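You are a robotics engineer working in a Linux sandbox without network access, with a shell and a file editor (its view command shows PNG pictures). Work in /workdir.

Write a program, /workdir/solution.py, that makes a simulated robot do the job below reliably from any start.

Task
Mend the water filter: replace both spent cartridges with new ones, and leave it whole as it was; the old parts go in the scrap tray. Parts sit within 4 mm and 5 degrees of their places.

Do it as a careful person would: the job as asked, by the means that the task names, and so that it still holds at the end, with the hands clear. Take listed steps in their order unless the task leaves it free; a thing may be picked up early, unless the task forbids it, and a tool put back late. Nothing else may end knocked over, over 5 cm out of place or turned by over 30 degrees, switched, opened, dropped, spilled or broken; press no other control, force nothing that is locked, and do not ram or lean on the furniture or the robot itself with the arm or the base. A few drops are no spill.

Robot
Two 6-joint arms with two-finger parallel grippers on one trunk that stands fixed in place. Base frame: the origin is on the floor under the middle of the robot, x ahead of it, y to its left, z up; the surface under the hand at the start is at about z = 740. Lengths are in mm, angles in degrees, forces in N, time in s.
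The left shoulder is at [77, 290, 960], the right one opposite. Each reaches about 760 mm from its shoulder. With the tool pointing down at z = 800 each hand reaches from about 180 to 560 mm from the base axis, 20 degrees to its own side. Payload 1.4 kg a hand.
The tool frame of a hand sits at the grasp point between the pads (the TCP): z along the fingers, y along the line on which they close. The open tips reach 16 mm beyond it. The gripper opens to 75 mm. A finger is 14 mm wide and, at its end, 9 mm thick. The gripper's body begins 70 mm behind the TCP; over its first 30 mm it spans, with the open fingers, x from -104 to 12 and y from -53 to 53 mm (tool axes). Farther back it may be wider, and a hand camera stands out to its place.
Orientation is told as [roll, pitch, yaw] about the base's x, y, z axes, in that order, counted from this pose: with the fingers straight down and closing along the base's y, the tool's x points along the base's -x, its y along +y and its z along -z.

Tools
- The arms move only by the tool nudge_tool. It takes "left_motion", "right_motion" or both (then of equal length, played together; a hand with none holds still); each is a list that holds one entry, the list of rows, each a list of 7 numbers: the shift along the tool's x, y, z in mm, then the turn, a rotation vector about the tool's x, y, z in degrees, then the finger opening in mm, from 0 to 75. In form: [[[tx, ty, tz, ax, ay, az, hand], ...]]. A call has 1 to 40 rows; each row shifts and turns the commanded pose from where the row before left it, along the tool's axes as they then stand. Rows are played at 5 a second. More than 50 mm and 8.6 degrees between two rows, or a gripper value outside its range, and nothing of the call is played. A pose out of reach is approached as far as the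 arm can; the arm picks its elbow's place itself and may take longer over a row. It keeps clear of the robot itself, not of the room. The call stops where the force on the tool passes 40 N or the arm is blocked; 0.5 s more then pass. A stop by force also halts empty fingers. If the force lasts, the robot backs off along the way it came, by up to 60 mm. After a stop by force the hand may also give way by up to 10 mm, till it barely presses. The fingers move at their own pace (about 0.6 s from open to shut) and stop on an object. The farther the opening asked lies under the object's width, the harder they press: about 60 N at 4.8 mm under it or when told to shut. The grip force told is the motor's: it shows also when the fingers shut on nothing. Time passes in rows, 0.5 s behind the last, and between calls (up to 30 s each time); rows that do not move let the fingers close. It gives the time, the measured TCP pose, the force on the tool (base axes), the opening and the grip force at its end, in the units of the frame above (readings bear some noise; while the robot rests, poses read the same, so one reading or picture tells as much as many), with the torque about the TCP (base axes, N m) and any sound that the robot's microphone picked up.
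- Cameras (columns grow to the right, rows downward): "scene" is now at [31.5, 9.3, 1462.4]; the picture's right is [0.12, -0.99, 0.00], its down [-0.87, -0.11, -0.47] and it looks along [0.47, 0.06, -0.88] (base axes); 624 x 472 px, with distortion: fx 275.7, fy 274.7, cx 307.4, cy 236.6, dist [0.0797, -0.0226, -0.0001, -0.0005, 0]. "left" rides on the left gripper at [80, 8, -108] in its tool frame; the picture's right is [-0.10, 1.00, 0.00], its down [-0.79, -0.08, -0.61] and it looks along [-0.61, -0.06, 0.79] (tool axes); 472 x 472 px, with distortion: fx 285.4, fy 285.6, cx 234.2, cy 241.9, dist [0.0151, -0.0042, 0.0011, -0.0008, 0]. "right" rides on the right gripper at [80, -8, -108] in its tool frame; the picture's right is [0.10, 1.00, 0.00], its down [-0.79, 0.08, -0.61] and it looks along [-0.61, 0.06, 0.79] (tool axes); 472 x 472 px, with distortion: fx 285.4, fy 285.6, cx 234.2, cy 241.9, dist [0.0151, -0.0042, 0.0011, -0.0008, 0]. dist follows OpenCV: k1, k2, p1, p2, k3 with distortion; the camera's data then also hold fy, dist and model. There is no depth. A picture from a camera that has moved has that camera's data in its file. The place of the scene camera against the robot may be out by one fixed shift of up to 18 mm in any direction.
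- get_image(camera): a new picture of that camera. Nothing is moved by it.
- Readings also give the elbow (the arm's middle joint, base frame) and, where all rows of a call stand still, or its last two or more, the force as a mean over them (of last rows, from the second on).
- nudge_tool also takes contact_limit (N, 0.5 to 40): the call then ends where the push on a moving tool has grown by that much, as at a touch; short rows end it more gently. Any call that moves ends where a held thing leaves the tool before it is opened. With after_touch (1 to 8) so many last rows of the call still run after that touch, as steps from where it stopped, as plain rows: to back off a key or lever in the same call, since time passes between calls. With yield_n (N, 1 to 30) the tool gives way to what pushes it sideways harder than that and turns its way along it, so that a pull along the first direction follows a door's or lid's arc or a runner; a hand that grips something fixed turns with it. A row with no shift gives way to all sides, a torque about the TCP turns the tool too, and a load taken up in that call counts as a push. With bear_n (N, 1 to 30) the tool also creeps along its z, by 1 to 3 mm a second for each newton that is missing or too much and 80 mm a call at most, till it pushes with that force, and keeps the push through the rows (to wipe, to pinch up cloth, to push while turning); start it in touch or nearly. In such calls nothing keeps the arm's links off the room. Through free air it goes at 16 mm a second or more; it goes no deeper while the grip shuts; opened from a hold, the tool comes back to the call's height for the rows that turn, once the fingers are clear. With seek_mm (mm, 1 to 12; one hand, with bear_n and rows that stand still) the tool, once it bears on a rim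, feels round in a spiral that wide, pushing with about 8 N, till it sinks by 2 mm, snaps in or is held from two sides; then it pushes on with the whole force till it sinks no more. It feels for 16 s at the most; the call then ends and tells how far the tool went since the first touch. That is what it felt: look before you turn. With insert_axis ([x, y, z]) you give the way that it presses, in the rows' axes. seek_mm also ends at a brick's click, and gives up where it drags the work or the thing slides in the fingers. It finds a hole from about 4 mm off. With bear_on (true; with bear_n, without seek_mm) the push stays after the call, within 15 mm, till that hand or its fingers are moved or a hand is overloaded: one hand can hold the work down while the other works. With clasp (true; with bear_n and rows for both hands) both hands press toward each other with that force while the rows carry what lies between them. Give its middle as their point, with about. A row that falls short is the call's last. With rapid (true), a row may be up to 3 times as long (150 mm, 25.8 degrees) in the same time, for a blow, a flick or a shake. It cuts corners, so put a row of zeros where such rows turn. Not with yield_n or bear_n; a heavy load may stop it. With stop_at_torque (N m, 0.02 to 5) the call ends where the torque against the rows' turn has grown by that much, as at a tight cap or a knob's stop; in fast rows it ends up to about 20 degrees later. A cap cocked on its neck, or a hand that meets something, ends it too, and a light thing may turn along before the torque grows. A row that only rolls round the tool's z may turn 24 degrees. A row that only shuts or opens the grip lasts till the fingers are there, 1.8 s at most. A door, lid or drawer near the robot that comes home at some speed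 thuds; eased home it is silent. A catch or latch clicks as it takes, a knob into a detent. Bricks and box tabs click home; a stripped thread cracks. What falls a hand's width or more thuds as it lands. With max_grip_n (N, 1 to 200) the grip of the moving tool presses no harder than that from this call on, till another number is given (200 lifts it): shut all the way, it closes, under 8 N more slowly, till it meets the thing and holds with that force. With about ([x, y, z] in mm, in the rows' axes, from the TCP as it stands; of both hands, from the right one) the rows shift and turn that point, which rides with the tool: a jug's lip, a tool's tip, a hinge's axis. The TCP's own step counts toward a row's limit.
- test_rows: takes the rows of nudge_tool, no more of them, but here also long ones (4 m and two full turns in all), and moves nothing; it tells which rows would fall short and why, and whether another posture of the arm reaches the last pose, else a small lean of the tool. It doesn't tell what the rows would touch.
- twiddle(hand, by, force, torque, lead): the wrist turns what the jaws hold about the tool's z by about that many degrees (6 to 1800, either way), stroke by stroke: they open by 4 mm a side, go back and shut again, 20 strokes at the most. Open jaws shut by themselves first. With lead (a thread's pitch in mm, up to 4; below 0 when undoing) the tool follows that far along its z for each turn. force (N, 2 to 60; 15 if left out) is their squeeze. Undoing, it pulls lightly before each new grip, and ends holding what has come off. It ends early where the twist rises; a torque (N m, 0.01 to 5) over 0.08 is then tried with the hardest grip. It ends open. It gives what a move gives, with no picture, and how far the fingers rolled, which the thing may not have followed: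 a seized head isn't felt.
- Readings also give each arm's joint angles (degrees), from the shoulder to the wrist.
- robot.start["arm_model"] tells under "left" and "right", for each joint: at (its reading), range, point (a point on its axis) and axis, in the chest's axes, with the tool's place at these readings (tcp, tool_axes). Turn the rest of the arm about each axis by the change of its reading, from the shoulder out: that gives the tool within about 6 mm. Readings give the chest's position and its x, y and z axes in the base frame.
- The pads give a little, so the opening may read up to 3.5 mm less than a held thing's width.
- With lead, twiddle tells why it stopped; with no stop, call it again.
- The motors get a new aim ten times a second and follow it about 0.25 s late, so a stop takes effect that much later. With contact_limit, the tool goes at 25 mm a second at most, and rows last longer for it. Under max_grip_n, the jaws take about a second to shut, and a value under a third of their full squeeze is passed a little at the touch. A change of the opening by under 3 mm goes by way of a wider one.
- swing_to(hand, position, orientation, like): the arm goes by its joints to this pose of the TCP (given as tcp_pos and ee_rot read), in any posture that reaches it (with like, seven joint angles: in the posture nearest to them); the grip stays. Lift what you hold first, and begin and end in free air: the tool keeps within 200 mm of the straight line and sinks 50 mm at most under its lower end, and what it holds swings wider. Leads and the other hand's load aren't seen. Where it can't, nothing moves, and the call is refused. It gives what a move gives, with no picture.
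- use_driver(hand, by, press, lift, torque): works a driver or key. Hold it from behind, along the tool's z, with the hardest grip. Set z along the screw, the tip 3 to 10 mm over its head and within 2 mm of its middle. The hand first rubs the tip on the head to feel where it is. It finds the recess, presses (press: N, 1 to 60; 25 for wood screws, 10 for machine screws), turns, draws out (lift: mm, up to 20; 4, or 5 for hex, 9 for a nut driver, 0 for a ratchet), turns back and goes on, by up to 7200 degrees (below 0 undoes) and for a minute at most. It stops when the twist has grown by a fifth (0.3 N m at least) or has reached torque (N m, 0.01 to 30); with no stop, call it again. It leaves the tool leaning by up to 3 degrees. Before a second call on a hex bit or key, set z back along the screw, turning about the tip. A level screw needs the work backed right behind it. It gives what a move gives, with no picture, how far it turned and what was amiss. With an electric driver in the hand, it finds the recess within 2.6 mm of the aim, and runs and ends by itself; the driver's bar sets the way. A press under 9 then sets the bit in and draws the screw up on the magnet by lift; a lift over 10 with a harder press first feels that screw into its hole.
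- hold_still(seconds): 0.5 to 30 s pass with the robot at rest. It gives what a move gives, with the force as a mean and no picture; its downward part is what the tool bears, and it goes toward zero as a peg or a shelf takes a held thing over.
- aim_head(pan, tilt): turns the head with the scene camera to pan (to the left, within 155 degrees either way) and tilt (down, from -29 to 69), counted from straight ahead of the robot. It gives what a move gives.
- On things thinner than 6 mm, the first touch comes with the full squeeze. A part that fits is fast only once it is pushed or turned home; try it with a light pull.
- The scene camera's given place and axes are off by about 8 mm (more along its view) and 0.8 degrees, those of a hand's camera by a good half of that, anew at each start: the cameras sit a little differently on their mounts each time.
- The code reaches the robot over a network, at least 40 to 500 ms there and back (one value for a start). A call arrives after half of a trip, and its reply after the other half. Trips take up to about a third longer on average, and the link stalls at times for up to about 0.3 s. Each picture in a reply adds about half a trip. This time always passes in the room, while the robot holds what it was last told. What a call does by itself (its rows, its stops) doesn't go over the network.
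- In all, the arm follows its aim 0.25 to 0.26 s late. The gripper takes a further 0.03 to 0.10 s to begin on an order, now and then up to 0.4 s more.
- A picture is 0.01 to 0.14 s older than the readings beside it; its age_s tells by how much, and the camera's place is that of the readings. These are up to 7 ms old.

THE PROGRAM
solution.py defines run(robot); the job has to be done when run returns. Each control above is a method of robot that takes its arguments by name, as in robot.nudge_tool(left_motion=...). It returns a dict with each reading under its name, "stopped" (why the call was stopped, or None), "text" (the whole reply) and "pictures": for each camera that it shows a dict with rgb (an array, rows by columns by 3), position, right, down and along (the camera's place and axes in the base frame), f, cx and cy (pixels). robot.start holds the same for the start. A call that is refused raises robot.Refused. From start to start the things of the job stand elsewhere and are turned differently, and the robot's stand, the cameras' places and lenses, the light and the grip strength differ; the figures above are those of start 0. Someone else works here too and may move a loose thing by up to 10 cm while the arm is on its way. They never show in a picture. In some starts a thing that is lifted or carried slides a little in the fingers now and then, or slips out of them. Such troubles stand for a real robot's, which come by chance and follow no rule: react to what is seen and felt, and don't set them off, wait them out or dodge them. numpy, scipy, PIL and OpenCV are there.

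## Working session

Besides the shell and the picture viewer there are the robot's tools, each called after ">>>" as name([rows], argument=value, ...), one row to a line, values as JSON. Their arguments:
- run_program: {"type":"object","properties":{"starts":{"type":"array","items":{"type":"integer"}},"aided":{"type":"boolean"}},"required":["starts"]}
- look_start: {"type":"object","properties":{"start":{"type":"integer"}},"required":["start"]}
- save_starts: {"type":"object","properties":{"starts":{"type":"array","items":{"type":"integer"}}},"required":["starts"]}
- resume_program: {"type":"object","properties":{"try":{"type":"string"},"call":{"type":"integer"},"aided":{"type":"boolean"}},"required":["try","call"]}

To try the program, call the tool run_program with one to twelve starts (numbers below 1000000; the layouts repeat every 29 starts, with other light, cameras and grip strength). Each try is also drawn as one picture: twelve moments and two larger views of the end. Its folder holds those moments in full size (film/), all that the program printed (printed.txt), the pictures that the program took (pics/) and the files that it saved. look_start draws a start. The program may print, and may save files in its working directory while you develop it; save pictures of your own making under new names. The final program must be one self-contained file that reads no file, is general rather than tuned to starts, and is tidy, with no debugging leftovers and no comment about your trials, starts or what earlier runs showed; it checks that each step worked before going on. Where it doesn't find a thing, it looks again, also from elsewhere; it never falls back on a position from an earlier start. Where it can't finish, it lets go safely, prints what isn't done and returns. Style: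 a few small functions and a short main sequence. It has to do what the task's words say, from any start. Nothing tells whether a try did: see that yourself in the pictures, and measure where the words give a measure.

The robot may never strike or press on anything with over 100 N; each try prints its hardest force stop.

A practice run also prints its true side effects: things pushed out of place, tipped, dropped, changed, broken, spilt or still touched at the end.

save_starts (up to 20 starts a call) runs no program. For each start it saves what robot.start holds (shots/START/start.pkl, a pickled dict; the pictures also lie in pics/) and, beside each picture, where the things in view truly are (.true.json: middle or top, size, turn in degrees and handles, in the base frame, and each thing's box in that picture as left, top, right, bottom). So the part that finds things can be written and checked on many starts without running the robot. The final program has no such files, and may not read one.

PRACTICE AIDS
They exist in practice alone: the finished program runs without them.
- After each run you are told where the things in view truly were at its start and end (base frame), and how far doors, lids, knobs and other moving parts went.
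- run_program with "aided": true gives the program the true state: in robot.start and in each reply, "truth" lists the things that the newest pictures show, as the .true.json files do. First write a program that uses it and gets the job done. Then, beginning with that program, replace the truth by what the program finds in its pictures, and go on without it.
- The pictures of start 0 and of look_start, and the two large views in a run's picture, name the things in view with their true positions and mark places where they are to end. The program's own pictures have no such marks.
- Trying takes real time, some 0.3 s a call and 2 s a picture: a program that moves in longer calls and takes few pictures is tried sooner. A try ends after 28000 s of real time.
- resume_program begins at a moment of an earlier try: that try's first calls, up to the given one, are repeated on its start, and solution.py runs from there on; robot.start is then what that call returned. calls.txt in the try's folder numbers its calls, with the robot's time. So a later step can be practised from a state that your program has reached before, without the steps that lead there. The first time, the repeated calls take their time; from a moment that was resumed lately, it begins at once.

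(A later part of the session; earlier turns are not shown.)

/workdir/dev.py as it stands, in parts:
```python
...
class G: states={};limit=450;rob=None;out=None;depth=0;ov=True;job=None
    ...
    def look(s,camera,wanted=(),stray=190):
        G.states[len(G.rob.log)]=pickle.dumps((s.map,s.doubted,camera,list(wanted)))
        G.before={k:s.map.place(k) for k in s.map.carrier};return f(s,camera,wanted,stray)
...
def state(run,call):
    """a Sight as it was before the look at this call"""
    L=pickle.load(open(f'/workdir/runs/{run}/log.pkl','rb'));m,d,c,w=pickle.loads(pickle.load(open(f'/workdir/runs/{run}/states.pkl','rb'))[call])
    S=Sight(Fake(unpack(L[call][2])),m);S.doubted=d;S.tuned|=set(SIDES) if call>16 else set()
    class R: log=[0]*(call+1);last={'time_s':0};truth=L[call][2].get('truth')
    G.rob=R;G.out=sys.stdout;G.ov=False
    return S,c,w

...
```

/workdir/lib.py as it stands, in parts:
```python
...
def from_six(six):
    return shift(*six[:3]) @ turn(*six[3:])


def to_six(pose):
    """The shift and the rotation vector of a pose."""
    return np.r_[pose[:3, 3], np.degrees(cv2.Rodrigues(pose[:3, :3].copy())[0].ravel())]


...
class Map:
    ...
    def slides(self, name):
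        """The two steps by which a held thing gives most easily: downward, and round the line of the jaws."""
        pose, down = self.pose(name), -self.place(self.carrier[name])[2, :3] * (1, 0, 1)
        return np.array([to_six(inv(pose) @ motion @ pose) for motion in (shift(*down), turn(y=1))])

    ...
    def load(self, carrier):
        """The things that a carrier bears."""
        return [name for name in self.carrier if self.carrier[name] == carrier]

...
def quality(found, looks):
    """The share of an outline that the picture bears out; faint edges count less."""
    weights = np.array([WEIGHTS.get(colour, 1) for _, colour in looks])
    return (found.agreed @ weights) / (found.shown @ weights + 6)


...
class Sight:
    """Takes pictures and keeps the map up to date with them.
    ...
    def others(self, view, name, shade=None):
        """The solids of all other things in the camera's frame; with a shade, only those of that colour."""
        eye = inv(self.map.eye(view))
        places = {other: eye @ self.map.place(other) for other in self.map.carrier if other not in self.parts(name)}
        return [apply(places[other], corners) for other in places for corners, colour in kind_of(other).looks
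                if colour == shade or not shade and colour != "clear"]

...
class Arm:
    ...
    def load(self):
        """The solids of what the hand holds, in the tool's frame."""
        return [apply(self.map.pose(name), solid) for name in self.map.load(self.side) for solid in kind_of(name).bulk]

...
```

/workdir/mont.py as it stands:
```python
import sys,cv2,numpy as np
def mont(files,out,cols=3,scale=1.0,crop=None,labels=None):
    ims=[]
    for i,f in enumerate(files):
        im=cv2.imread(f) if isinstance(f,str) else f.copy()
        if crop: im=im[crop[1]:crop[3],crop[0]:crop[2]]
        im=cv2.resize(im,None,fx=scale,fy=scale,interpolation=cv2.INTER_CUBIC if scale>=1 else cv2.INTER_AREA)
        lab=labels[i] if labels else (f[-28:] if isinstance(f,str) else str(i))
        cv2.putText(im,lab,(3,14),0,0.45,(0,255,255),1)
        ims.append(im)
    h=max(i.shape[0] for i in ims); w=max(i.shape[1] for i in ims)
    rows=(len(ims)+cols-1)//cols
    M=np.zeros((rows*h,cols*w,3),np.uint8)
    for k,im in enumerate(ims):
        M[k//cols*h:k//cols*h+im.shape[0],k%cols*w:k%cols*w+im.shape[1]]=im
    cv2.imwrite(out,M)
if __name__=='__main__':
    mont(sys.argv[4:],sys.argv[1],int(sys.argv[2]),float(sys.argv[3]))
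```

```bash
cd /workdir && cat src/p9.py; cat dev.py; cat tr.sh hb.sh
```

```text
# ----------------------------------------------------------------- the job

SEARCH = [(0, 0), (-3, 0), (3, 0), (0, -3), (0, 3), (-6, 0), (6, 0)]
HOOD_HOME = Goal(0, "filter", HOOD_SEAT, HOOD_RISE)
TRIES = 9
REGRIP = (2, 4)


def survey(job):
    """Find everything, and let each hand learn its errors by looking at the filter."""
    checked = {side: job.sight.check_camera(side) for side in SIDES}
    for arm in job.arms.values():
        arm.rest()
    job.sight.look("scene", ["tray", "filter", "leaflet", "holder"] + FRESH)
    job.find("filter")
    for side, aside in itertools.product(SIDES, (-25, 25)):
        if job.face(side, apply(job.map.place("filter"), (0, 0, 60)), aside):
            checked[side] = checked[side] or job.sight.check_camera(side)
            job.sight.look(side, ["filter", "leaflet", "holder", "tray"] + FRESH)
    if not job.sight.tuned.issuperset(SIDES):
        raise Trouble("a hand's camera does not find the filter")
    job.arms["right"].rest()
    job.sight.look("right", ["tray"])
    job.find("tray", "leaflet", *FRESH)


def free_spots(job, name):
    """Goals on the bare table, well away from everything else."""
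    others = job.map.bulk(set(job.map.carrier) - {name})
    radius, stance = (75, np.eye(4)) if name == "hood" else (25, STANDING)
    edge, spots = max(job.map.place(other)[1, 3] for other in ("filter", "holder") if other in job.map.carrier), []
    for point in GRID[np.all(GRID[:, :2] % 40 == 0, axis=1) & (GRID[:, 1] < edge)]:
        if job.sight.bareness(point, radius + 20) > 0.95:
            room = gap([lathe((radius, 0), (radius, 140), count=12) + point], others)
            spots += [(100 / room + norm(point - job.map.place("filter")[:3, 3]) / 400, *point)] if room > 20 else []
    return [Goal(cost, None, shift(*point) @ spin @ stance, RISE)
            for cost, *point in sorted(spots)[:25] for spin in SPINS[::2]]


def hood_spots(job):
    """Free spots for the hood; those are best from which a hand can easily put it back."""
    onward = {side: job.onward(side, "hood", [HOOD_HOME]) for side in SIDES}
    rooms, holds = [job.room(side) for side in SIDES], np.array([grip.pose for grip in hood_grips()])

    def way_back(goal):
        paths = backed(goal.pose @ holds, 0, 90)
        return min((room.strain(paths).max(1) + onward[room.side]).min() for room in rooms)

    return [goal._replace(cost=goal.cost + np.clip(way_back(goal), 3, 15)) for goal in free_spots(job, "hood")]


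def tray_spots(job, name):
    """Goals in the tray: a cartridge leans on its low edge so that it lies down in a free lane, or it stands."""
    others = [apply(inv(job.map.place("tray")), solid) for solid in job.map.bulk(set(job.map.carrier) - {name})]

    def room(pose):
        return gap([apply(pose, solid) for solid in kind_of(name).bulk], others)

    goals = []
    for angle, back, lane in ((90, 35, 38), (-90, 35, 38), (0, 27, 50), (180, 27, 50)):
        for side, slant in itertools.product((-1, 0, 1), (50, 62, 75)):
            foot = turn(z=angle) @ shift(-back, side * lane, 4.5)
            pose, lying = (foot @ turn(y=tip) @ shift(-21.6, 0, 84) for tip in (slant, 90))
            squeeze = max(0, 2 - room(pose), -room(lying))
            cost = (75 - slant) / 40 + 2 * (side == 0) + 0.5 * (back < 30) + squeeze / 3
            goals += [Goal(cost, "tray", pose @ spin, RISE) for spin in SPINS[::12] if squeeze < 9]
    spots = [shift(x, y, 4.5) @ STANDING for x in (-37, 0, 37) for y in (-52, 0, 52)]
    return goals + [Goal(5 + max(0, 3 - room(spot)) / 2, "tray", spot @ spin, RISE)
                    for spot in spots if room(spot) > -11 for spin in SPINS[::2]]


def offset(job, name, seat):
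    """How far a part is from a seat on the filter: aside and up in mm, and in degrees."""
    miss = inv(job.map.place("filter") @ seat) @ job.map.place(name)
    spun = abs((bearing(miss[:3, 0]) + 90) % 180 - 90) if name == "hood" else 0
    return norm(miss[:2, 3]), abs(miss[2, 3]), max(lean(miss), spun)


def mount(job, name, seats):
    """Note that a part now sits on the filter, if the pictures bear that out."""
    seat = min(seats, key=lambda seat: offset(job, name, seat))
    if np.greater(offset(job, name, seat), (5, 4.5, 3)).any():
        raise Trouble(f"{name} does not sit right")
    job.map.set(name, np.zeros(6), job.map.place("filter") @ seat, "filter")


def put_back(job, name):
    """Set a held thing down on a free spot, or else where it was taken from."""
    job.set_down(name, free_spots(job, name) + [job.origin])


def park_hood(job):
    job.set_down("hood", hood_spots(job))
    if lean(job.map.place("hood")) > 8:
        raise Trouble("the hood does not stand upright")


def take_off_hood(job):
    job.find("hood")
    room = gap(job.map.bulk(["hood"]), job.map.bulk(set(job.map.carrier) - {"hood"}))
    if job.map.carrier["hood"] or room < 60:
        park_hood(job)


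def scrap(job, name):
    def in_tray():
        x, y, z = apply(inv(job.map.place("tray")) @ job.map.place(name), (0, 0, -46))
        return not job.map.carrier[name] and abs(x) < 55 and abs(y) < 70 and z < 65

    job.find("tray", name)
    if not in_tray():
        job.set_down(name, tray_spots(job, name))
    if not in_tray():
        raise Trouble(f"{name} is not in the tray")


def press_home(job, arm, aim):
    """Press a cartridge in; gives whether it clicked. One that sinks in with no click needs a new grip."""
    if arm.press(aim, 8, (5, 9, 13, 17, 21, 25)) < 7 and "snap" not in arm.heard:
        job.release(arm)
        raise Trouble("the cartridge did not click")
    return "snap" in arm.heard


def lower_home(job, arm, aim):
    """Lower the hood over the plinth; gives whether it went all the way down."""
    return arm.press(aim, -5, [4]) < 5


def seat(job, name, seats, goals, stages, lower):
    """Bring a part onto the filter; where it lands beside its seat, try a little aside."""
    arm, aim = job.bring(name, goals, stages)
    for along, across in SEARCH:
        aside = shift(*apply(turn(z=bearing(arm.pose()[:3, 2])), (along, across, 0)))
        arm.move(aside @ aim(stages[-1]))
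        arm.settle(aside @ aim(stages[-1]), 0.8, apply(job.map.pose(name), foot_of(name)))
        if lower(job, arm, lambda height: aside @ aim(height)):
            job.release(arm)
            return mount(job, name, seats)
        job.touch()
        arm.move(aside @ aim(stages[-1] + 8))
        job.watch("filter")
    raise Trouble(f"{name} does not go into its place")


def next_fresh(job):
    """The new cartridge to fit next: one that is on its way, else one that stands."""
    left = [name for name in FRESH if job.map.carrier[name] != "filter"]
    job.find("filter", *left)
    begun = [name for name in left if job.map.carrier[name] or job.over_filter(name)]
    return min(begun or left, key=lambda name: lean(job.map.place(name)) > 20)


def install(job):
    name = next_fresh(job)
    if job.troubles in REGRIP and job.map.carrier[name] in SIDES:
        put_back(job, name)
    empty = [socket for socket in SOCKETS if all(offset(job, part, socket)[0] > 10 for part in job.map.load("filter"))]
    goals = [Goal(rank, "filter", socket @ spin, RISE) for rank, socket in enumerate(empty) for spin in SPINS]
    seat(job, name, empty, goals, [35, 22], press_home)


def put_on_hood(job):
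    """Put the hood back the way round that it was; the other way is a last resort.

    It is first stood on the table if it has fallen over, or after repeated troubles.
    """
    job.find("filter", "hood")
    if job.troubles in REGRIP or lean(job.map.place("hood")) > 25:
        park_hood(job)
    goals = [HOOD_HOME]
    if job.troubles > min(REGRIP):
        goals.append(Goal(MAKESHIFT, "filter", HOOD_SEAT @ turn(z=180), HOOD_RISE))
    seat(job, "hood", [HOOD_SEAT], goals, [100, 50, 20], lower_home)


def persist(job, step, *names):
    """Do a step, and again after a trouble; gives the last trouble if it never worked."""
    for count in range(TRIES):
        job.troubles = count
        try:
            if count:
                job.recover()
            return step(job, *names)
        except (Trouble, job.robot.Refused, ValueError, cv2.error) as trouble:
            reason = str(trouble)
    return reason


def let_go(job):
    """Set down whatever is still in a hand, and take the hands clear."""
    job.recover()
    for arm in job.arms.values():
        if arm.held():
            put_back(job, arm.held())
    for arm in job.arms.values():
        arm.rest()


def check_tray(job):
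    for name in SPENT:
        scrap(job, name)


def run(robot):
    steps = [("find the parts", survey),
             ("take off the hood", take_off_hood),
             ("scrap the first spent cartridge", scrap, SPENT[0]),
             ("scrap the second spent cartridge", scrap, SPENT[1]),
             ("fit the first new cartridge", install),
             ("fit the second new cartridge", install),
             ("put the hood back", put_on_hood),
             ("check the tray", check_tray)]
    job = Job(robot)
    for done, (_, *step) in enumerate(steps):
        trouble = persist(job, *step)
        if trouble:
            print(f"Gave up: {trouble}. Not done: " + ", ".join(words for words, *_ in steps[done:]) + ".")
            break
    trouble = persist(job, let_go)
    if trouble:
        print(f"The hands are not clear: {trouble}.")
"""development wrapper: logs calls, traces steps, saves overlays"""
from off import *
import os,traceback
def pack(r):
    r=dict(r)
    if r.get('pictures'): r['pictures']={c:{**p,'rgb':cv2.imencode('.png',p['rgb'])[1]} for c,p in r['pictures'].items()}
    return r
def unpack(r):
    r=dict(r)
    if r.get('pictures'): r['pictures']={c:{**p,'rgb':cv2.imdecode(p['rgb'],1)} for c,p in r['pictures'].items()}
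    return r
class Rec:
    def __init__(s,robot): s.r=robot;s.start=robot.start;s.Refused=robot.Refused;s.log=[('start',{},pack(robot.start))];s.last=robot.start;s.truth=None
    def __getattr__(s,n):
        def f(**k):
            if len(s.log)>G.limit: raise RuntimeError('call limit')
            try: r=getattr(s.r,n)(**k)
            except s.Refused as e: say('!! REFUSED',e);s.log.append((n,k,{'refused':str(e)}));raise
            s.log.append((n,k,pack(r)))
            if n!='get_image':
                s.last=r
                if r['stopped'] or r.get('heard') or 'reach' in r['text'] or 'short' in r['text']: say('!!',r['stopped'],r.get('heard'),r['text'][:300].split('time_s')[0].replace('\n',' ') if not r.get('heard') or r['stopped'] else '')
            if 'truth' in r: s.truth=r['truth']
            return r
        return f
    def save(s): pickle.dump(s.log,open('log.pkl','wb'));pickle.dump(G.states,open('states.pkl','wb'))
class G: states={};limit=450;rob=None;out=None;depth=0;ov=True;job=None
def say(*a):
    print('%3d %4.0f %s'%(len(G.rob.log)-1,G.rob.last['time_s'],' '*G.depth),*a,file=G.out,flush=True)
def ps(p): return '(%.0f,%.0f,%.0f t%.0f h%.0f)'%(*p[:3,3],180-lean(p),bearing(p[:3,2]))
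def hp(s): p=s.map.place('hood');return '%s h%.0f l%.0f'%(apply(p,(0,0,69.5)),bearing(p[:3,2]),lean(p))
def wrap(owner,name,before=None,after=None):
    f=getattr(owner,name)
    def g(*a,**k):
        if before: say(name,before(*a,**k))
        G.depth+=bool(before)
        try: r=f(*a,**k)
        except (Trouble,ValueError,cv2.error) as t:
            if before and not getattr(t,'said',0):
                say('TROUBLE',t if isinstance(t,Trouble) else 'CRASH '+repr(t));t.said=1
                if not isinstance(t,Trouble): traceback.print_exc()
            raise
        finally: G.depth-=bool(before)
        if after: say('='+name,after(r,*a,**k))
        return r
    g.__name__=name;setattr(owner,name,g)
def force(a): return 'F%s w%.1f'%(np.round(G.rob.last[a.side+'_wrist_force']).astype(int),a.map.width[a.side])
def miss(a,p): return '%s miss %s %s'%(a.side[0],a.pose()[:3,3]-p[:3,3],to_six(inv(p)@a.pose())[3:])+' '+force(a)
def looked(r,s,camera,wanted=(),stray=0):
    m=s.map;n=len(G.rob.log)-1
    if G.ov: cv2.imwrite('ov/%03d.jpg'%n,overlay(s,1),[1,88])
    d=[]
    for k in m.carrier:
        if k in r and m.carrier[k]!='filter':
            P=m.place(k);e=P[:3,3]-G.before[k][:3,3] if k in G.before else None
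            d.append(k[:2]+k[-1]+('NEW(%.0f,%.0f,%.0f l%.0f)'%(*P[:3,3],lean(P)) if e is None else '(%.0f,%.0f,%.0f|%.0f)'%(*e,norm(to_six(inv(P)@G.before[k])[3:5])) if norm(e)>1.5 else '')+('[in hand %s l%.0f]'%(inv(m.pose(k))[:3,3],lean(P)) if m.carrier[k] else ''))
    t=''
    if G.rob.truth:
        E=errors(m,G.rob.truth);c=E['filter'][0]*(1,1,0) if 'filter' in E else 0
        t=' ERR '+fmt({k:(e-c,a) for k,(e,a) in E.items() if k in r and (norm(e-c)>4 or abs(a)>2.5)})
    return camera+' '+' '.join(d)+(' DOUBT %s'%s.doubted if s.doubted else '')+t
def install():
    f=Sight.look
    def look(s,camera,wanted=(),stray=190):
        G.states[len(G.rob.log)]=pickle.dumps((s.map,s.doubted,camera,list(wanted)))
        G.before={k:s.map.place(k) for k in s.map.carrier};return f(s,camera,wanted,stray)
    Sight.look=look
    wrap(Sight,'look',None,looked);wrap(Sight,'check_camera',None,lambda r,s,side:'%s %s %s'%(side,r,s.map.mean[s.map.slot[side+' camera']]))
    for n in 'survey take_off_hood scrap install put_on_hood let_go'.split(): wrap(lib,n,lambda job,*a:(setattr(G,'job',job),' '.join(a))[1])
    wrap(lib,'mount',lambda job,name,seats:'%s %s'%(name,[np.round(offset(job,name,s),1) for s in seats]))
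    for n in 'pick hand_over'.split(): wrap(Job,n,lambda s,name,*a:name)
    wrap(Job,'grasp',lambda s,arm,name,grip,spin:'%s %s %s grip %s'%(arm.side,name,ps(s.map.place(name)@spin@grip.pose),ps(grip.pose)))
    wrap(Job,'release',lambda s,arm:'%s at %s lean %.0f'%(arm.held(),s.map.place(arm.held())[:3,3],lean(s.map.place(arm.held()))))
    wrap(Job,'recover',lambda s:'');wrap(Job,'shove_hood',lambda s,o:hp(s),lambda r,s,o:hp(s))
    wrap(Arm,'travel',None,lambda r,a,p:ps(p)+' '+miss(a,p));wrap(Arm,'move',None,lambda r,a,p,*k,**kk:ps(p)+' '+miss(a,p))
    wrap(Arm,'settle',None,lambda r,a,p,*k,**kk:miss(a,p));wrap(Arm,'jaws',None,lambda r,a,o:'%s %s'%(o,force(a)))
    wrap(Arm,'push',None,lambda r,a,f,*k:'%s z%.1f %s'%(f,a.pose()[2,3],force(a)))
install()
def main(robot,out=None,ov=True):
    G.rob=Rec(robot);G.out=out or open('trace.txt','w');G.ov=ov;os.makedirs('ov',exist_ok=True);t=time.process_time()
    try: lib.run(G.rob)
    except Exception: traceback.print_exc(file=G.out);traceback.print_exc(limit=-3)
    finally:
        if not out: G.rob.save();print(*[' '.join(l.split()[:1]+l.split()[3:])[:60]+';' for l in open('trace.txt') if 'TROUBLE' in l][:12])
        print('calls',len(G.rob.log),'t',G.rob.last['time_s'],'cpu %.0f'%(time.process_time()-t))
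class Replay:
    class Refused(Exception): pass
    class End(BaseException): pass
    def __init__(s,run,stop=None):
        s.L=pickle.load(open(f'/workdir/runs/{run}/log.pkl','rb'))[:stop and stop+1];s.start=unpack(s.L[0][2]);s.k=0
    def __getattr__(s,n):
        def f(**k):
            s.k+=1
            if s.k>=len(s.L): raise s.End()
            m,kk,r=s.L[s.k]
            if m!=n or set(kk)!=set(k) or n=='get_image' and kk!=k: print('DIVERGED at',s.k,n,m);raise s.End()
            if 'refused' in r: raise s.Refused(r['refused'])
            return unpack(r)
        return f
def replay(run,stop=None,quiet=True):
    os.chdir('/tmp')
    try: main(Replay(run,stop),open('/tmp/trace.txt','w') if quiet else sys.stdout,False)
    except Replay.End: pass
    os.chdir('/workdir');return G.job

def state(run,call):
    """a Sight as it was before the look at this call"""
    L=pickle.load(open(f'/workdir/runs/{run}/log.pkl','rb'));m,d,c,w=pickle.loads(pickle.load(open(f'/workdir/runs/{run}/states.pkl','rb'))[call])
    S=Sight(Fake(unpack(L[call][2])),m);S.doubted=d;S.tuned|=set(SIDES) if call>16 else set()
    class R: log=[0]*(call+1);last={'time_s':0};truth=L[call][2].get('truth')
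    G.rob=R;G.out=sys.stdout;G.ov=False
    return S,c,w

def resume(robot,m,bare=None,skip=(),stop=None):
    """go on from a resumed moment with a map from a traced run"""
    class Start:
        start=dict(robot.start)
    J=lib.Job
    def make(rob):
        job=J.__new__(J);job.robot=rob;job.map=m;job.sight=Sight(rob,m);job.sight.tuned|=set(SIDES)
        job.arms={s:Arm(rob,m,s) for s in SIDES};job.troubles=0;job.grip=hood_grips()[0];job.origin=None;job.eyes=[]
        for s in SIDES:
            r=rob.swing_to(hand=s,position=list(rob.start[s+'_tcp_pos']),orientation=list(rob.start[s+'_ee_rot']))
        m.note(r);G.job=job
        if bare is not None: job.sight.bare|=bare
        job.sight.doubted.add('hood');return job
    lib.Job=make;lib.survey=lambda job:job.sight.look('scene',['hood']) and None
    for n in skip: setattr(lib,n,lambda *a:None)
    main(robot)
# tr.sh run from to : trace lines by call number
awk -v a=$2 -v b=$3 '$1>=a && $1<=b' runs/$1/trace.txt | sed -E 's/ +/ /g; s/\[ /[/g' | cut -c1-${4:-190}
export OMP_NUM_THREADS=1
i=0; for r in "$@"; do i=$((i+1)); if [ $((i%2)) = 1 ]; then A="$A $r"; else B="$B $r"; fi; done
python3 hb.py a $A & python3 hb.py b $B; wait
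python3 - <<'F'
import pickle,numpy as np
np.set_printoptions(precision=2,suppress=True,linewidth=200)
R=pickle.load(open('/tmp/hb_a.pkl','rb'))+pickle.load(open('/tmp/hb_b.pkl','rb'))
for kind in ('hood','spent','fresh'):
  for own in (1,0):
    X=[r for r in R if r[2].startswith(kind) and r[3]==own]
    print(kind,own,len(X),'seen %.2f'%np.mean([r[4] for r in X]),'q',np.percentile([r[5] for r in X],[5,25,50,90]),'best',np.percentile([r[6] for r in X],[5,25,50]),'tilt',np.percentile([abs(r[8]) for r in X],[50,90,98]))
X=[r for r in R if r[9] and r[2][0]!='s']
for kind in 'fh':
    Y=[r for r in X if r[2][0]==kind]
    print(kind,len(Y),'lateral',np.percentile([np.hypot(*r[7][:2]) for r in Y],[50,75,90,100]),'z',np.percentile([abs(r[7][2]) for r in Y],[50,90,100]),'tilt',np.percentile([abs(r[8]) for r in Y],[50,90,100]))
print([(r[0][4:].replace('start',''),r[1],r[2][0],r[7].round(1).tolist(),round(r[8],1)) for r in X if np.hypot(*r[7][:2])>2.8 or abs(r[8])>2])
F
```

```bash
cd /workdir && cat hb.py; cat slid.py; sh tr.sh 038_start145 228 275 170
```

```text
"""in-hand errors at each look, replayed"""
from bench import *
def one(run):
    info={};of=lib.fit;ofo=Sight.follow;cur=[None,[]]
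    def fit(view,guess,looks,others,doubt,reach):
        f=of(view,guess,looks,others,doubt,reach);cur[1].append(quality(f,looks));return f
    def follow(s,v,n):
        cur[1]=[];r=ofo(s,v,n)
        if s.map.carrier[n]: info[len(G.rob.log)-1]=(cur[1][0],max(cur[1]))
        return r
    lib.fit,Sight.follow=fit,follow
    try: rows=bench(run)
    finally: lib.fit,Sight.follow=of,ofo
    L=pickle.load(open(f'runs/{run}/log.pkl','rb'));out=[]
    for k,c,seen,car,E,d in rows:
        for t in car:
            if car[t] in SIDES and t in E and 'filter' in E and k in info:
                e=E[t][0]-E['filter'][0]*(1,1,0);z=[x for x in L[k][2]['truth'] if x['name']=='water filter'][0]['centre']
                last=L[k+1][0]!='get_image' and not any(x[0]=='get_image' for x in L[k+1:k+5])
                out.append((run,k,t,car[t]==c,t in seen,*info[k],e,E[t][1],last and 'filter' in seen and c!=car[t]))
    return out
if __name__=='__main__':
    tag=sys.argv[1];R=[]
    for run in sys.argv[2:]: R+=one(run)
    pickle.dump(R,open(f'/tmp/hb_{tag}.pkl','wb'))
import re,glob,sys
for f in sorted(sum([glob.glob('runs/%s*/trace.txt'%a) for a in sys.argv[1:]],[])):
    cur=None
    def flush(end):
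        global cur
        if cur and (end=='FELL' or cur['z'] and max(cur['z'])-min(cur['z']+[cur['z0']])>3.5): print(f[5:-10],cur['n'],cur['g'],'%.0f:'%cur['z0'],' '.join('%.0f'%z for z in cur['z'][:8]),end)
        cur=None
    for l in open(f):
        m=re.search(r'grasp \w+ (\w+).* grip \((-?\d+),(-?\d+),(-?\d+) (t\d+ h-?\d+)',l)
        if m: flush('');cur={'n':m[1],'g':m[5],'z0':float(m[4]),'z':[]}
        m=re.search(r'=look .*in hand \[\s*(\S+)\s+(\S+)\s+(\S+?)\s*\]',l)
        if m and cur: cur['z'].append(float(m[3]))
        if 'left the tool' in l: flush('FELL')
        if ' release ' in l: flush('')
228 462 =settle r miss [-1.5 -0.3 -1.3] [0.1 0.4 0. ] F[0 1 -2] w31.9
229 462 =look right hod ERR hood(-4,-6,-1|-1)
230 464 =move (401,-561,880 t30 h-31) r miss [0.1 -0.3 -0.9] [0.1 0.2 -0.2] F[-1 1 0] w31.9
230 464 =settle r miss [0.1 -0.3 -0.9] [0.1 0.2 -0.2] F[-1 1 0] w31.9
231 466 =jaws 0 F[1 0 0] w13.2
232 468 =move (401,-561,904 t30 h-31) r miss [2.1 -1.1 0.6] [-0. -0.5 -0.1] F[1 -1 -3] w13.1
233 470 =move (401,-561,934 t30 h-31) r miss [0.6 -0.6 0.6] [-0. -0.4 -0.2] F[-1 1 -2] w13.1
234 470 =look right hod[in hand [3. 1. 141.] l2] ERR hood(-4,-5,-2|-1)
235 478 =travel (399,-18,1036 t30 h77) r miss [0.1 -0.7 2.4] [-0.1 -0. -0.5] F[0 0 -2] w13.1
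236 483 =travel (284,92,975 t40 h-43) l miss [0.1 -0.8 2.7] [0.5 -0.2 0.5] F[0 -1 2] w62.4
237 484 =move (399,-18,1036 t30 h77) r miss [0.8 0.7 1.4] [0.1 -0.2 -0.4] F[0 -1 -1] w13.1
237 484 =settle r miss [0.8 0.7 1.4] [0.1 -0.2 -0.4] F[0 -1 -1] w13.1
238 484 =look right fir ERR 
239 484 =look left fir hod[in hand [2.9 0.9 141. ] l0] try let ERR 
240 488 =move (398,-18,1010 t30 h78) r miss [1.9 0.5 1.7] [0.3 -0.2 -0.3] F[0 1 -1] w13.1
240 488 =settle r miss [1.9 0.5 1.7] [0.3 -0.2 -0.3] F[0 1 -1] w13.1
241 488 =look right fir hod(-7,-29,2|11)[in hand [0.2 -0.2 141.1] l11] hor ERR hood(-3,-17,-1|-1)
242 488 =look left fir try let ERR 
242 488 TROUBLE filter is not where it was
242 488 recover 
247 496 =jaws 0 F[-1 0 -1] w13.1
248 498 =move (401,-17,1071 t30 h77) r miss [0.6 1.3 2. ] [0.5 -0.6 -0.4] F[-2 -2 -4] w13.1
248 498 put_on_hood 
249 498 =look right fir hod(0,0,7|2)[in hand [-6.2 -0.5 134. ] l8] DOUBT {'holder'} ERR hood(-3,-20,6|-1)
250 504 =travel (250,420,1040 t10 h30) l miss [-0.7 -0.6 -3.1] [-0.9 0.6 -0.8] F[0 0 -1] w62.4
251 507 =travel (399,-8,1029 t38 h77) r miss [0.9 0.3 1.2] [0.5 0.1 -0.3] F[2 1 -1] w13.1
252 511 =travel (283,93,975 t40 h-43) l miss [0.4 0.1 2.7] [0.5 -0.3 0.8] F[1 -1 2] w62.4
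253 513 =move (399,-8,1029 t38 h77) r miss [1.2 -0.1 1.3] [0.4 -0. -0.2] F[1 2 -1] w13.1
253 513 =settle r miss [1.2 -0.1 1.3] [0.4 -0. -0.2] F[1 2 -1] w13.1
254 513 =look right fir hod(-1,7,-1|3)[in hand [-6.8 0. 134.7] l3] hor ERR hood(-2,-17,3|0)
255 513 =look left fir try let DOUBT {'spent 1'} ERR 
256 517 =move (400,-9,1004 t35 h76) r miss [2.4 4.9 19.6] [1. -2.8 -0. ] F[0 0 3] w13.2
263 527 =settle r miss [3.1 9.8 16.3] [0.8 -3.6 -0.4] F[2 2 10] w13.2
264 527 =look right fir hod(1,1,5|1)[in hand [-8. -0. 129.8] l4] DOUBT {'spent 1'} ERR hood(-2,-12,6|-0)
265 527 =look left fir hod(2,10,-7|1)[in hand [-1. -0.7 134.9] l5] try let DOUBT {'spent 1'} ERR 
266 531 =move (397,-14,954 t34 h76) r miss [6.5 18.3 -16.4] [-1.3 -2.8 -0.6] F[4 4 -5] w13.6
273 542 =settle r miss [3.4 14.6 5.5] [-0.6 -3.7 -1.2] F[-1 2 -2] w13.6
274 542 =look right hod(-6,-33,-1|16)[in hand [3. -0.5 138.2] l12] DOUBT {'holder', 'spent 1'} ERR hood(1,-4,-4|-1)
275 542 =look left hod(1,2,2|1)[in hand [5.4 0.9 136.9] l13] try let hor DOUBT {'spent 1'} ERR 
275 542 TROUBLE filter is not where it was
275 542 recover 
```

```bash
cd /workdir && cat > rs.py <<'E'
"""per-solid detail of the fits in refit_slid: rs.py run call ..."""
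from dev import *
def detail(run,call):
    S,c,w=state(run,call)
    of=lib.fit;out=[]
    orf=Sight.refit_slid
    def rf(s,view,name,expected,doubt,found):
        looks=s.looks(name);others=s.others(view,name);slides=s.map.slides(name)
        print(run,call,name,'found',found.shown,found.agreed,'q%.2f'%quality(found,looks),to_six(inv(expected)@found.pose).round(1))
        for seed in itertools.product((0, 7, 14, 22, 30), (-12, 0, 12)):
            f=of(view, expected @ from_six(seed @ slides), looks, others, doubt + slides.T @ slides * 30, 12)
            print('   ',seed,f.shown,f.agreed,'q%.2f'%quality(f,looks),'m%.2f'%np.mean(f.agreed/(f.shown+6)),to_six(inv(expected)@f.pose).round(0))
        return orf(s,view,name,expected,doubt,found)
    Sight.refit_slid=rf
    try: S.look(c,w)
    finally: Sight.refit_slid=orf
a=sys.argv[1:]
for r,c in zip(a[::2],a[1::2]): detail(r,int(c))
E
python3 rs.py 038_start145 241 038_start145 274 2>&1 | cut -c1-150; cp runs/038_start145/ov/241.jpg v/a.jpg; python3 -c "
import cv2,numpy as np
a=[cv2.imread('runs/038_start145/ov/%d.jpg'%k) for k in (238,241,274)]
cv2.imwrite('v/a.png',np.hstack(a))"
```

```text
038_start145 241 hood found [79 72] [34. 55.] q0.45 [-0.9  0.7  0.2  0.3  0.4 -0.1]
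    (0, -12) [62 86] [27. 15.] q0.35 m0.28 [-24.  -1.   6.  -1.  11.   1.]
    (0, 0) [79 72] [34. 54.] q0.45 m0.55 [-1.  1.  0.  0.  0. -0.]
    (0, 12) [57 58] [47.  3.] q0.64 m0.40 [ 30.  -0.   2.  -0. -11.  -0.]
    (7, -12) [78 85] [19. 14.] q0.22 m0.19 [-21.   0.  -3.   0.   9.  -1.]
    (7, 0) [78 72] [34. 55.] q0.46 m0.55 [-1.  1.  0.  0.  0. -0.]
    (7, 12) [76 54] [34.  9.] q0.39 m0.28 [ 32.   2.  -8.   0. -12.  -1.]
    (14, -12) [69 85] [14. 16.] q0.19 m0.18 [-21.   1.  -3.   0.   9.  -1.]
    (14, 0) [80 66] [25. 25.] q0.30 m0.32 [  7.   0. -15.  -0.  -4.  -2.]
    (14, 12) [87 60] [24. 10.] q0.25 m0.20 [ 19.   0. -15.  -0.  -8.  -1.]
    (22, -12) [96 77] [21. 16.] q0.21 m0.20 [ -8.   0. -17.  -0.   4.   0.]
    (22, 0) [82 66] [24. 23.] q0.28 m0.30 [  7.   0. -15.  -0.  -4.  -2.]
    (22, 12) [86 62] [23. 20.] q0.26 m0.27 [ 16.   0. -17.  -0.  -7.  -1.]
    (30, -12) [102  83] [21.  7.] q0.18 m0.14 [-17.   1. -19.  -0.   8.  -0.]
    (30, 0) [94 68] [23. 20.] q0.24 m0.25 [  4.   1. -19.  -0.  -2.  -1.]
    (30, 12) [89 48] [19.  5.] q0.19 m0.15 [ 40.   1. -23.  -0. -17.   0.]
241    0  =look right fir hod(-7,-29,2|11)[in hand [  0.2  -0.2 141.1] l11] hor ERR hood(-3,-17,-1|-1)
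038_start145 274 hood found [52 67] [13.  9.] q0.21 [-0.9  0.6  2.5  0.6  1.5  0.4]
    (0, -12) [67 74] [12.  5.] q0.15 m0.11 [-19.  -2.   1.  -0.   9.   1.]
    (0, 0) [51 66] [12.  6.] q0.19 m0.15 [-1.  1.  3.  0.  1. -0.]
    (0, 12) [28 22] [18. 16.] q0.55 m0.55 [ 33.   2.   1.   1. -16.  -1.]
    (7, -12) [75 73] [15. 10.] q0.18 m0.16 [-19.  -1.   1.   0.   9.   1.]
    (7, 0) [64 56] [9. 6.] q0.13 m0.11 [14.  1. -9.  1. -6.  1.]
    (7, 12) [46 15] [ 7. 12.] q0.17 m0.35 [ 31.  -0.  -6.   0. -14.  -1.]
    (14, -12) [99 72] [14.  1.] q0.12 m0.07 [-21.   0. -17.   0.   9.   0.]
    (14, 0) [78 60] [14.  4.] q0.15 m0.11 [  5.   0. -13.   0.  -2.   0.]
    (14, 12) [54 10] [ 3. 10.] q0.08 m0.34 [ 32.   1. -13.   0. -14.   0.]
    (22, -12) [102  76] [14.  2.] q0.12 m0.08 [-21.  -0. -16.  -0.  10.   0.]
    (22, 0) [86 64] [14.  4.] q0.14 m0.10 [ -2.   0. -15.   0.   1.  -0.]
    (22, 12) [90 41] [6. 8.] q0.07 m0.12 [ 38.   0. -21.   0. -16.  -1.]
    (30, -12) [116  75] [6. 2.] q0.05 m0.04 [-22.   1. -33.  -0.  10.  -0.]
    (30, 0) [107  59] [6. 1.] q0.05 m0.03 [  3.   1. -30.   0.  -0.  -0.]
    (30, 12) [91 42] [5. 7.] q0.06 m0.10 [ 34.   1. -25.  -0. -14.   1.]
274    0  =look right hod(-6,-33,-1|16)[in hand [  3.   -0.5 138.2] l12] DOUBT {'spent 1', 'holder'} ERR hood(1,-4,-4|-1)
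```

View /workdir/v/a.png

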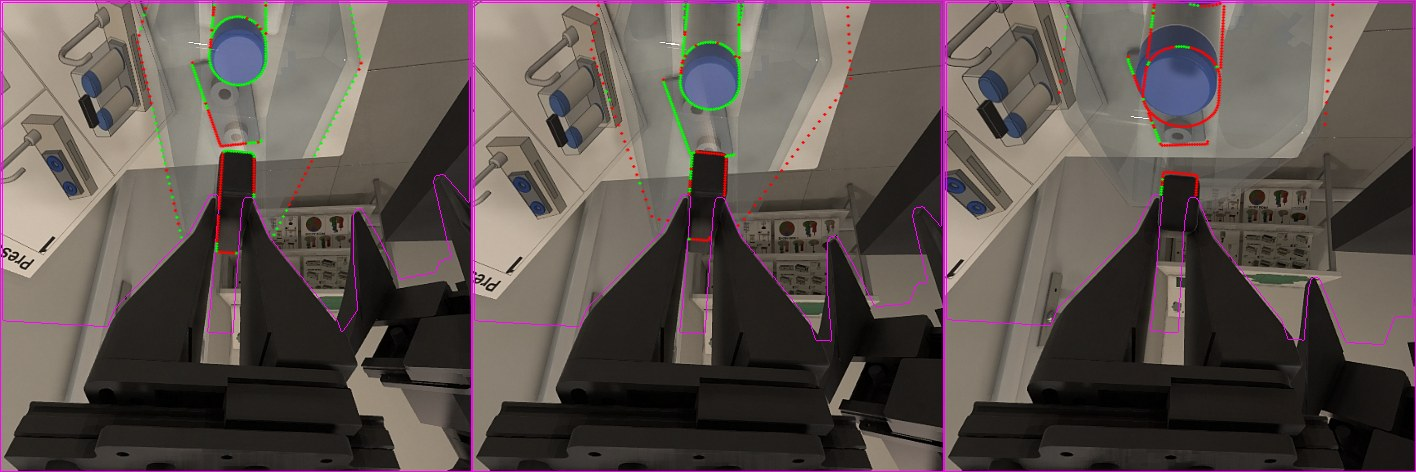

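```bash
cd /workdir && cat bench.py; python3 slid.py 02 03 | cut -c1-120
```

```text
"""replays the looks of a recorded run through the present perception"""
from dev import *
def bench(run,hook=None,stop=10**6,out=None):
    L=pickle.load(open(f'runs/{run}/log.pkl','rb'));ST={k:pickle.loads(v) for k,v in pickle.load(open(f'runs/{run}/states.pkl','rb')).items()}
    st=unpack(L[0][2]);rob=Fake(st);m=Map(st);S=Sight(rob,m);opening={h:75 for h in SIDES};rows=[]
    class R: log=[0];last={'time_s':0};truth=None
    G.rob=R;G.out=out or open('/tmp/bench_%s.txt'%run,'w');G.ov=False
    for k,(n,kw,r) in enumerate(L[:stop+1]):
        if k==0 or 'refused' in r: continue
        R.log=[0]*(k+1);nxt=next((ST[j][0] for j in sorted(ST) if j>k),None)
        if n=='nudge_tool':
            side=list(kw)[0].split('_')[0];o=kw[side+'_motion'][0][0][6]
            if o>0 and opening[side]==0:
                for t in m.load(side): m.let_go(t)
            m.note(r)
            if o==0 and opening[side]>0 and nxt:
                for t in nxt.load(side): m.take(t,side,inv(nxt.pose(t)))
            if r.get('heard'): m.loosen('filter',NUDGED)
            opening[side]=o
        elif n=='get_image':
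            rob.pics=unpack(r)['pictures'];R.truth=r.get('truth')
            if k not in ST: S.check_camera(kw['camera']);continue
            old,_,c,w=ST[k]
            for t in old.carrier:
                if old.carrier[t]=='filter' and m.carrier.get(t,'filter')!='filter': m.set(t,np.zeros(6),m.place('filter')@old.pose(t),'filter')
            if hook: hook(k,S,c,w)
            seen=S.look(c,w)
            if R.truth and 'filter' in m.carrier: rows.append((k,c,seen,dict(m.carrier),errors(m,R.truth),set(S.doubted)))
            if hook: hook(-k,S,c,w)
    return rows
def report(run,rows):
    out=[]
    for k,c,seen,car,E,d in rows:
        for t in car:
            if car[t]==c and t in E and 'filter' in E:
                e=E[t][0]-E['filter'][0]*(1,1,0)
                out.append('%d%s%s(%.0f,%.0f,%.0f|%.0f)'%(k,t[0],'' if t in seen else '?',*e,E[t][1])+('f%.0f'%E['filter'][1] if abs(E['filter'][1])>1.5 else ''))
    print(run,' '.join(out),'| doubts',sum(len(r[5]) for r in rows),'of',len(rows))
if __name__=='__main__':
    for run in sys.argv[1:]:
        t=time.time();report(run,bench(run));print('  %.0fs'%(time.time()-t),flush=True)
020_start41 spent t35 h0 -15: -14 -14 -19 -16 -15 
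020_start43 fresh t35 h0 -15: -17 -14 -17 -17 -17 -18 -17 
020_start45 hood t40 h90 140: 142 FELL
020_start48 hood t40 h180 140: 141 FELL
020_start48 hood t50 h90 139: 140 151 152 151 152 151 151 151 
020_start49 hood t30 h90 141:  FELL
020_start49 spent t35 h0 -15: -16 -13 -12 -12 -12 
020_start50 fresh t35 h0 -15: -54 -54 -13 -13 -14 -12 -13 -12 
020_start53 spent t35 h0 -15: 0 0 0 0 
020_start54 spent t15 h0 -15: -6 -5 3 6 6 
020_start54 hood t30 h90 141: 140 150 150 150 151 150 150 150 
021_start30 fresh t35 h0 -15: -56 -56 -16 -16 -16 -16 -16 -15 
021_start30 fresh t35 h0 -15: 7 7 8 8 8 8 8 
021_start31 fresh t25 h0 -15: -53 -54 -8 -9 -9 -9 -9 -8 
021_start31 hood t30 h90 141: 142 142 141 142 141 142 141 144 
021_start32 fresh t35 h0 -15: -54 -54 -15 -15 -15 -15 -15 -15 
021_start36 hood t50 h90 139: 146 146 149 
021_start37 hood t60 h90 138: 141 141 147 147 
021_start37 hood t60 h90 138: 139 139 139 139 139 139 139 141 
021_start45 hood t40 h90 140: 141 146 146 146 145 146 146 146 
021_start47 fresh t15 h0 -15: -52 -52 -5 -4 -4 -1 -0 1 
021_start47 hood t30 h90 141: 141 154 153 154 154 154 154 154 
021_start51 hood t60 h90 138: 145 146 146 
021_start52 hood t50 h90 139: 147 154 155 
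021_start55 hood t40 h90 140:  FELL
021_start55 spent t45 h0 -15:  FELL
021_start55 spent t45 h0 -15: -53 -53 -15 -16 -15 -16 -16 
023_start58 fresh t15 h0 -15: -48 -48 -14 -14 -14 -14 -14 -14 
023_start59 fresh t45 h0 -15: -55 -55 -16 -16 -15 -16 -16 -16 
023_start60 fresh t15 h0 -15: -53 -53 -4 -3 -2 -3 -3 -2 
023_start61 fresh t35 h0 -15: -53 -53 -16 -16 -16 -16 -16 -16 
023_start68 spent t35 h0 -15: -15 -10 -9 -9 -9 
023_start68 fresh t35 h0 -15: -16 -10 -9 -10 -10 -10 -10 
023_start70 hood t50 h90 139: 141 144 144 144 144 144 144 144 
024_start74 hood t40 h90 140:  FELL
024_start76 fresh t15 h0 -15: -54 -53 -6 -5 -5 -4 -4 -4 
024_start77 hood t50 h90 139: 142 143 143 
024_start77 hood t50 h90 139: 142 142 142 142 142 142 143 142 
024_start79 fresh t35 h0 -15: -54 -54 -17 -17 -16 -17 -16 -17 
025_start45 hood t40 h90 140: 140 142 149 
025_start45 fresh t35 h0 -15: 10 10 10 10 10 10 10 
025_start45 hood t40 h90 140: 140 143 143 144 143 143 144 144 
025_start55 hood t40 h90 140: 142 150 151 
025_start55 hood t40 h90 140:  FELL
025_start55 hood t40 h90 140: 141 145 146 145 146 145 146 145 
025_start84 fresh t45 h0 -15: 5 8 8 8 8 8 8 
025_start87 fresh t15 h0 -15: -48 -48 -14 -14 -14 -14 -14 -14 
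025_start88 fresh t45 h0 -15: -55 -55 -16 -16 -16 -16 -16 -16 
025_start89 fresh t35 h0 -15:  FELL
025_start89 fresh t35 h0 -15: -14 -11 -10 -9 -9 -9 -9 
025_start89 fresh t35 h0 -15: -54 -54 -16 -16 -16 -16 -16 -16 
025_start90 hood t30 h90 141: 142 150 150 
025_start90 fresh t35 h0 -15: 2 2 2 2 2 2 2 
025_start90 fresh t35 h0 -15: -55 -54 -17 -15 -15 -14 -14 -14 
025_start92 hood t30 h90 141: 143 149 148 149 148 149 149 148 
026_start102 spent t35 h0 -15: -12 -11 -11 -11 -11 
026_start102 fresh t35 h0 -15: -16 -8 -7 -7 -7 -7 -7 
026_start104 fresh t35 h0 -15:  FELL
026_start105 hood t30 h90 141: 143 148 148 
026_start105 fresh t35 h0 -15: -53 -53 -18 -18 -18 -18 -18 -18 
026_start105 hood t30 h90 141: 141 144 144 145 145 145 145 145 
026_start94 hood t50 h90 139: 139 146 146 146 146 145 
026_start97 hood t30 h90 141: 141 144 145 
026_start97 spent t35 h0 -15: -15 -12 -11 -12 -12 
026_start97 hood t30 h90 141: 140 144 144 144 144 144 144 143 
026_start98 fresh t35 h0 -15: -15 -12 -12 -12 -11 -11 -11 
028_start107 hood t30 h90 141: 142 142 143 142 143 145 146 145 
031_start45 hood t30 h90 141: 142 147 147 148 147 148 148 148 
032_start118 fresh t35 h0 -15: -54 -54 -17 -16 -16 -16 -16 -16 
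032_start119 fresh t35 h0 -15: -56 -56 -16 -16 -16 -16 -16 -16 
032_start123 fresh t35 h0 -15: -16 -16 -15 -11 -10 -11 -11 
032_start123 hood t40 h180 140: 140 146 147 147 147 146 147 147 
032_start125 hood t40 h90 140: 148 148 148 
032_start125 fresh t35 h0 -15: 10 11 12 11 12 11 12 
032_start125 hood t40 h90 140: 142 154 154 154 154 FELL
032_start126 hood t30 h90 141: 141 148 148 153 153 153 153 153 
032_start128 hood t50 h90 139: 141 147 147 
032_start128 hood t50 h90 139:  FELL
033_start132 hood t40 h90 140: 141 145 145 
033_start132 spent t35 h0 -15: -2 -2 -2 -2 -2 
033_start133 hood t30 h90 141: 141 FELL
033_start134 fresh t35 h0 -15: -54 -54 -16 -17 -16 -17 -17 -17 
033_start135 hood t40 h180 140: 139 FELL
033_start135 spent t15 h0 -15: -15 FELL
033_start136 hood t30 h90 141: 143 146 147 
033_start136 spent t35 h0 -15: 15 15 15 15 15 
033_start136 fresh t70 h0 -16: -12 -11 -11 -11 -11 -11 -11 
033_start137 fresh t35 h0 -15: -54 -54 -16 -16 -15 -16 -16 -16 
033_start138 hood t60 h90 138: 140 147 147 
033_start138 fresh t65 h0 -50:  FELL
033_start139 hood t50 h90 139: 142 142 143 
034_start133 hood t30 h-90 141:  FELL
034_start133 hood t30 h-90 141: 141 147 147 147 148 147 147 
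035_start133 hood t40 h-90 140: 139 141 142 142 142 142 
038_start145 fresh t15 h0 -15: -48 -48 -15 -15 -15 -15 -15 -15 
038_start145 hood t30 h180 141: 141 141 141 134 135 130 135 138 
038_start146 spent t25 h0 -15: -2 FELL
038_start147 fresh t35 h0 -15: -52 -52 -16 -15 -15 -15 -15 -15 
038_start148 fresh t35 h0 -15: -56 -56 -16 -16 -16 -16 -16 -16 
038_start149 spent t55 h0 -16: -14 -13 -14 -12 -12 
038_start163 fresh t35 h0 -15: -53 -53 -16 -10 -9 -10 -9 -10 
038_start166 fresh t35 h0 -15: -55 -55 -16 -16 -16 -16 -16 -15 
038_start167 spent t55 h0 -16: -15 -15 -15 -8 -8 
038_start167 hood t60 h90 138: 138 144 145 144 144 145 144 145 
```

```bash
cd /workdir && cat off.py | head -80; python3 - <<'E'
import pickle
L=pickle.load(open('runs/038_start146/log.pkl','rb'))
print([t for t in L[66][2]['truth']])
E
```

```text
"""offline helpers"""
import sys;sys.path.insert(0,'/workdir')
from lib import *
import lib,pickle,lay,time
from mont import mont
np.set_printoptions(precision=1,suppress=True,linewidth=200)
class Fake:
    def __init__(s,start): s.start=start;s.pics=dict(start['pictures'])
    def get_image(s,camera): return {'pictures':s.pics}
_pic=Sight.picture
def picture(s,camera):
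    s.view=_pic(s,camera);return s.view
Sight.picture=picture
_vi=View.__init__
def vi(s,camera,p): _vi(s,camera,p);s.rgb=p['rgb']
View.__init__=vi
def draw(view,im,pose,looks,others,scale):
    sp,n,col,so=outline(view,pose,layered(view,pose,looks,others,view.hidden))
    if not len(sp): return
    px=view.project(apply(pose,sp));off,w=edges(view,px,n,col,2)
    for q,o,ww in zip(px,off,w): cv2.circle(im,tuple(((q+.5)*scale*16-8).astype(int)),14,(0,255,0) if ww>.3 and abs(o)<1 else (0,0,255),-1,cv2.LINE_AA,4)
def overlay(S,scale=1.5,bulk=False):
    view=S.view;m=S.map
    im=view.rgb[...,::-1].copy();cs=cv2.findContours(view.hidden,cv2.RETR_LIST,cv2.CHAIN_APPROX_NONE)[0];cv2.drawContours(im,cs,-1,(255,0,255),1)
    im=cv2.resize(im,None,fx=scale,fy=scale,interpolation=cv2.INTER_CUBIC);eye=inv(m.eye(view))
    for n in m.carrier:
        if m.carrier[n]!='filter': draw(view,im,eye@m.place(n),S.looks(n),S.others(view,n),scale)
        if bulk:
            for b in kind_of(n).bulk:
                p=apply(eye@m.place(n),b)
                if p[:,2].min()>15: cv2.polylines(im,[cv2.convexHull((view.project(p)*scale).astype(np.int32))],True,(255,255,0),1)
    return im
TN={'tray':'scrap tray','filter':'water filter','leaflet':'filter leaflet','holder':'cartridge holder','hood':'filter hood','fresh':'fresh cartridge','spent':'spent cartridge'}
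MID={'tray':(0,0,15),'filter':(20.8,-4.3,88),'leaflet':(0,0,133),'holder':(0,0,11),'hood':(0,0,69.5),'fresh':(0,0,-46),'spent':(0,0,-46)}
def errors(m,T):
    out={}
    for n in m.carrier:
        k=n.split()[0];c=apply(m.place(n),MID[k]);ts=[t for t in T if t['name']==TN[k]]
        if ts: t=min(ts,key=lambda t:norm(c-t['centre']));out[n]=(c-t['centre'],lean(m.place(n))-(t.get('tilt')or 0) if k in('fresh','spent') else (bearing(m.place(n)[:3,0])-t['yaw']+90)%180-90)
    return out
def fmt(E): return ' '.join('%s(%.0f,%.0f,%.0f|%.0f)'%(n.replace(' ',''),*e,a) for n,(e,a) in E.items())
[{'name': 'water filter', 'centre': [487.0, 25.0, 828.0], 'size': [207.0, 99.0, 176.0], 'yaw': -103.0, 'tilt': 0, 'foot_top_z': [740.0, 916.0]}, {'name': 'filter hood', 'centre': [531.0, -514.0, 809.0], 'size': [135.0, 60.0, 139.0], 'yaw': -119.0, 'tilt': 0, 'foot_top_z': [740.0, 879.0]}, {'name': 'fresh cartridge', 'centre': [422.0, 289.0, 794.0], 'size': [44.0, 44.0, 109.0], 'yaw': 37.0, 'tilt': 0, 'foot_top_z': [740.0, 849.0]}, {'name': 'fresh cartridge', 'centre': [565.0, 150.0, 762.0], 'size': [44.0, 44.0, 109.0], 'yaw': 48.0, 'tilt': 90, 'foot_top_z': [736.0, 788.0]}, {'name': 'spent cartridge', 'centre': [505.0, 81.0, 825.0], 'size': [44.0, 44.0, 109.0], 'yaw': -103.0, 'tilt': 0, 'foot_top_z': [770.0, 879.0]}, {'name': 'spent cartridge', 'centre': [488.0, 8.0, 866.0], 'size': [44.0, 44.0, 109.0], 'yaw': -104.0, 'tilt': 3, 'foot_top_z': [810.0, 922.0]}, {'name': 'filter scrap', 'top': [485.0, -190.0, 744.0], 'size': [134.0, 164.0], 'yaw': -90.0}, {'name': 'filter leaflet', 'centre': [712.0, 28.0, 873.0], 'size': [420.0, 193.0, 265.0], 'yaw': -92.0, 'tilt': 0, 'foot_top_z': [740.0, 1005.0]}, {'name': 'scrap tray', 'centre': [485.0, -190.0, 755.0], 'size': [140.0, 170.0, 30.0], 'yaw':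 -90.0, 'tilt': 0, 'foot_top_z': [740.0, 770.0]}, {'name': 'cartridge holder', 'centre': [525.0, 250.0, 751.0], 'size': [150.0, 70.0, 22.0], 'yaw': -114.0, 'tilt': 0, 'foot_top_z': [740.0, 762.0]}]
```

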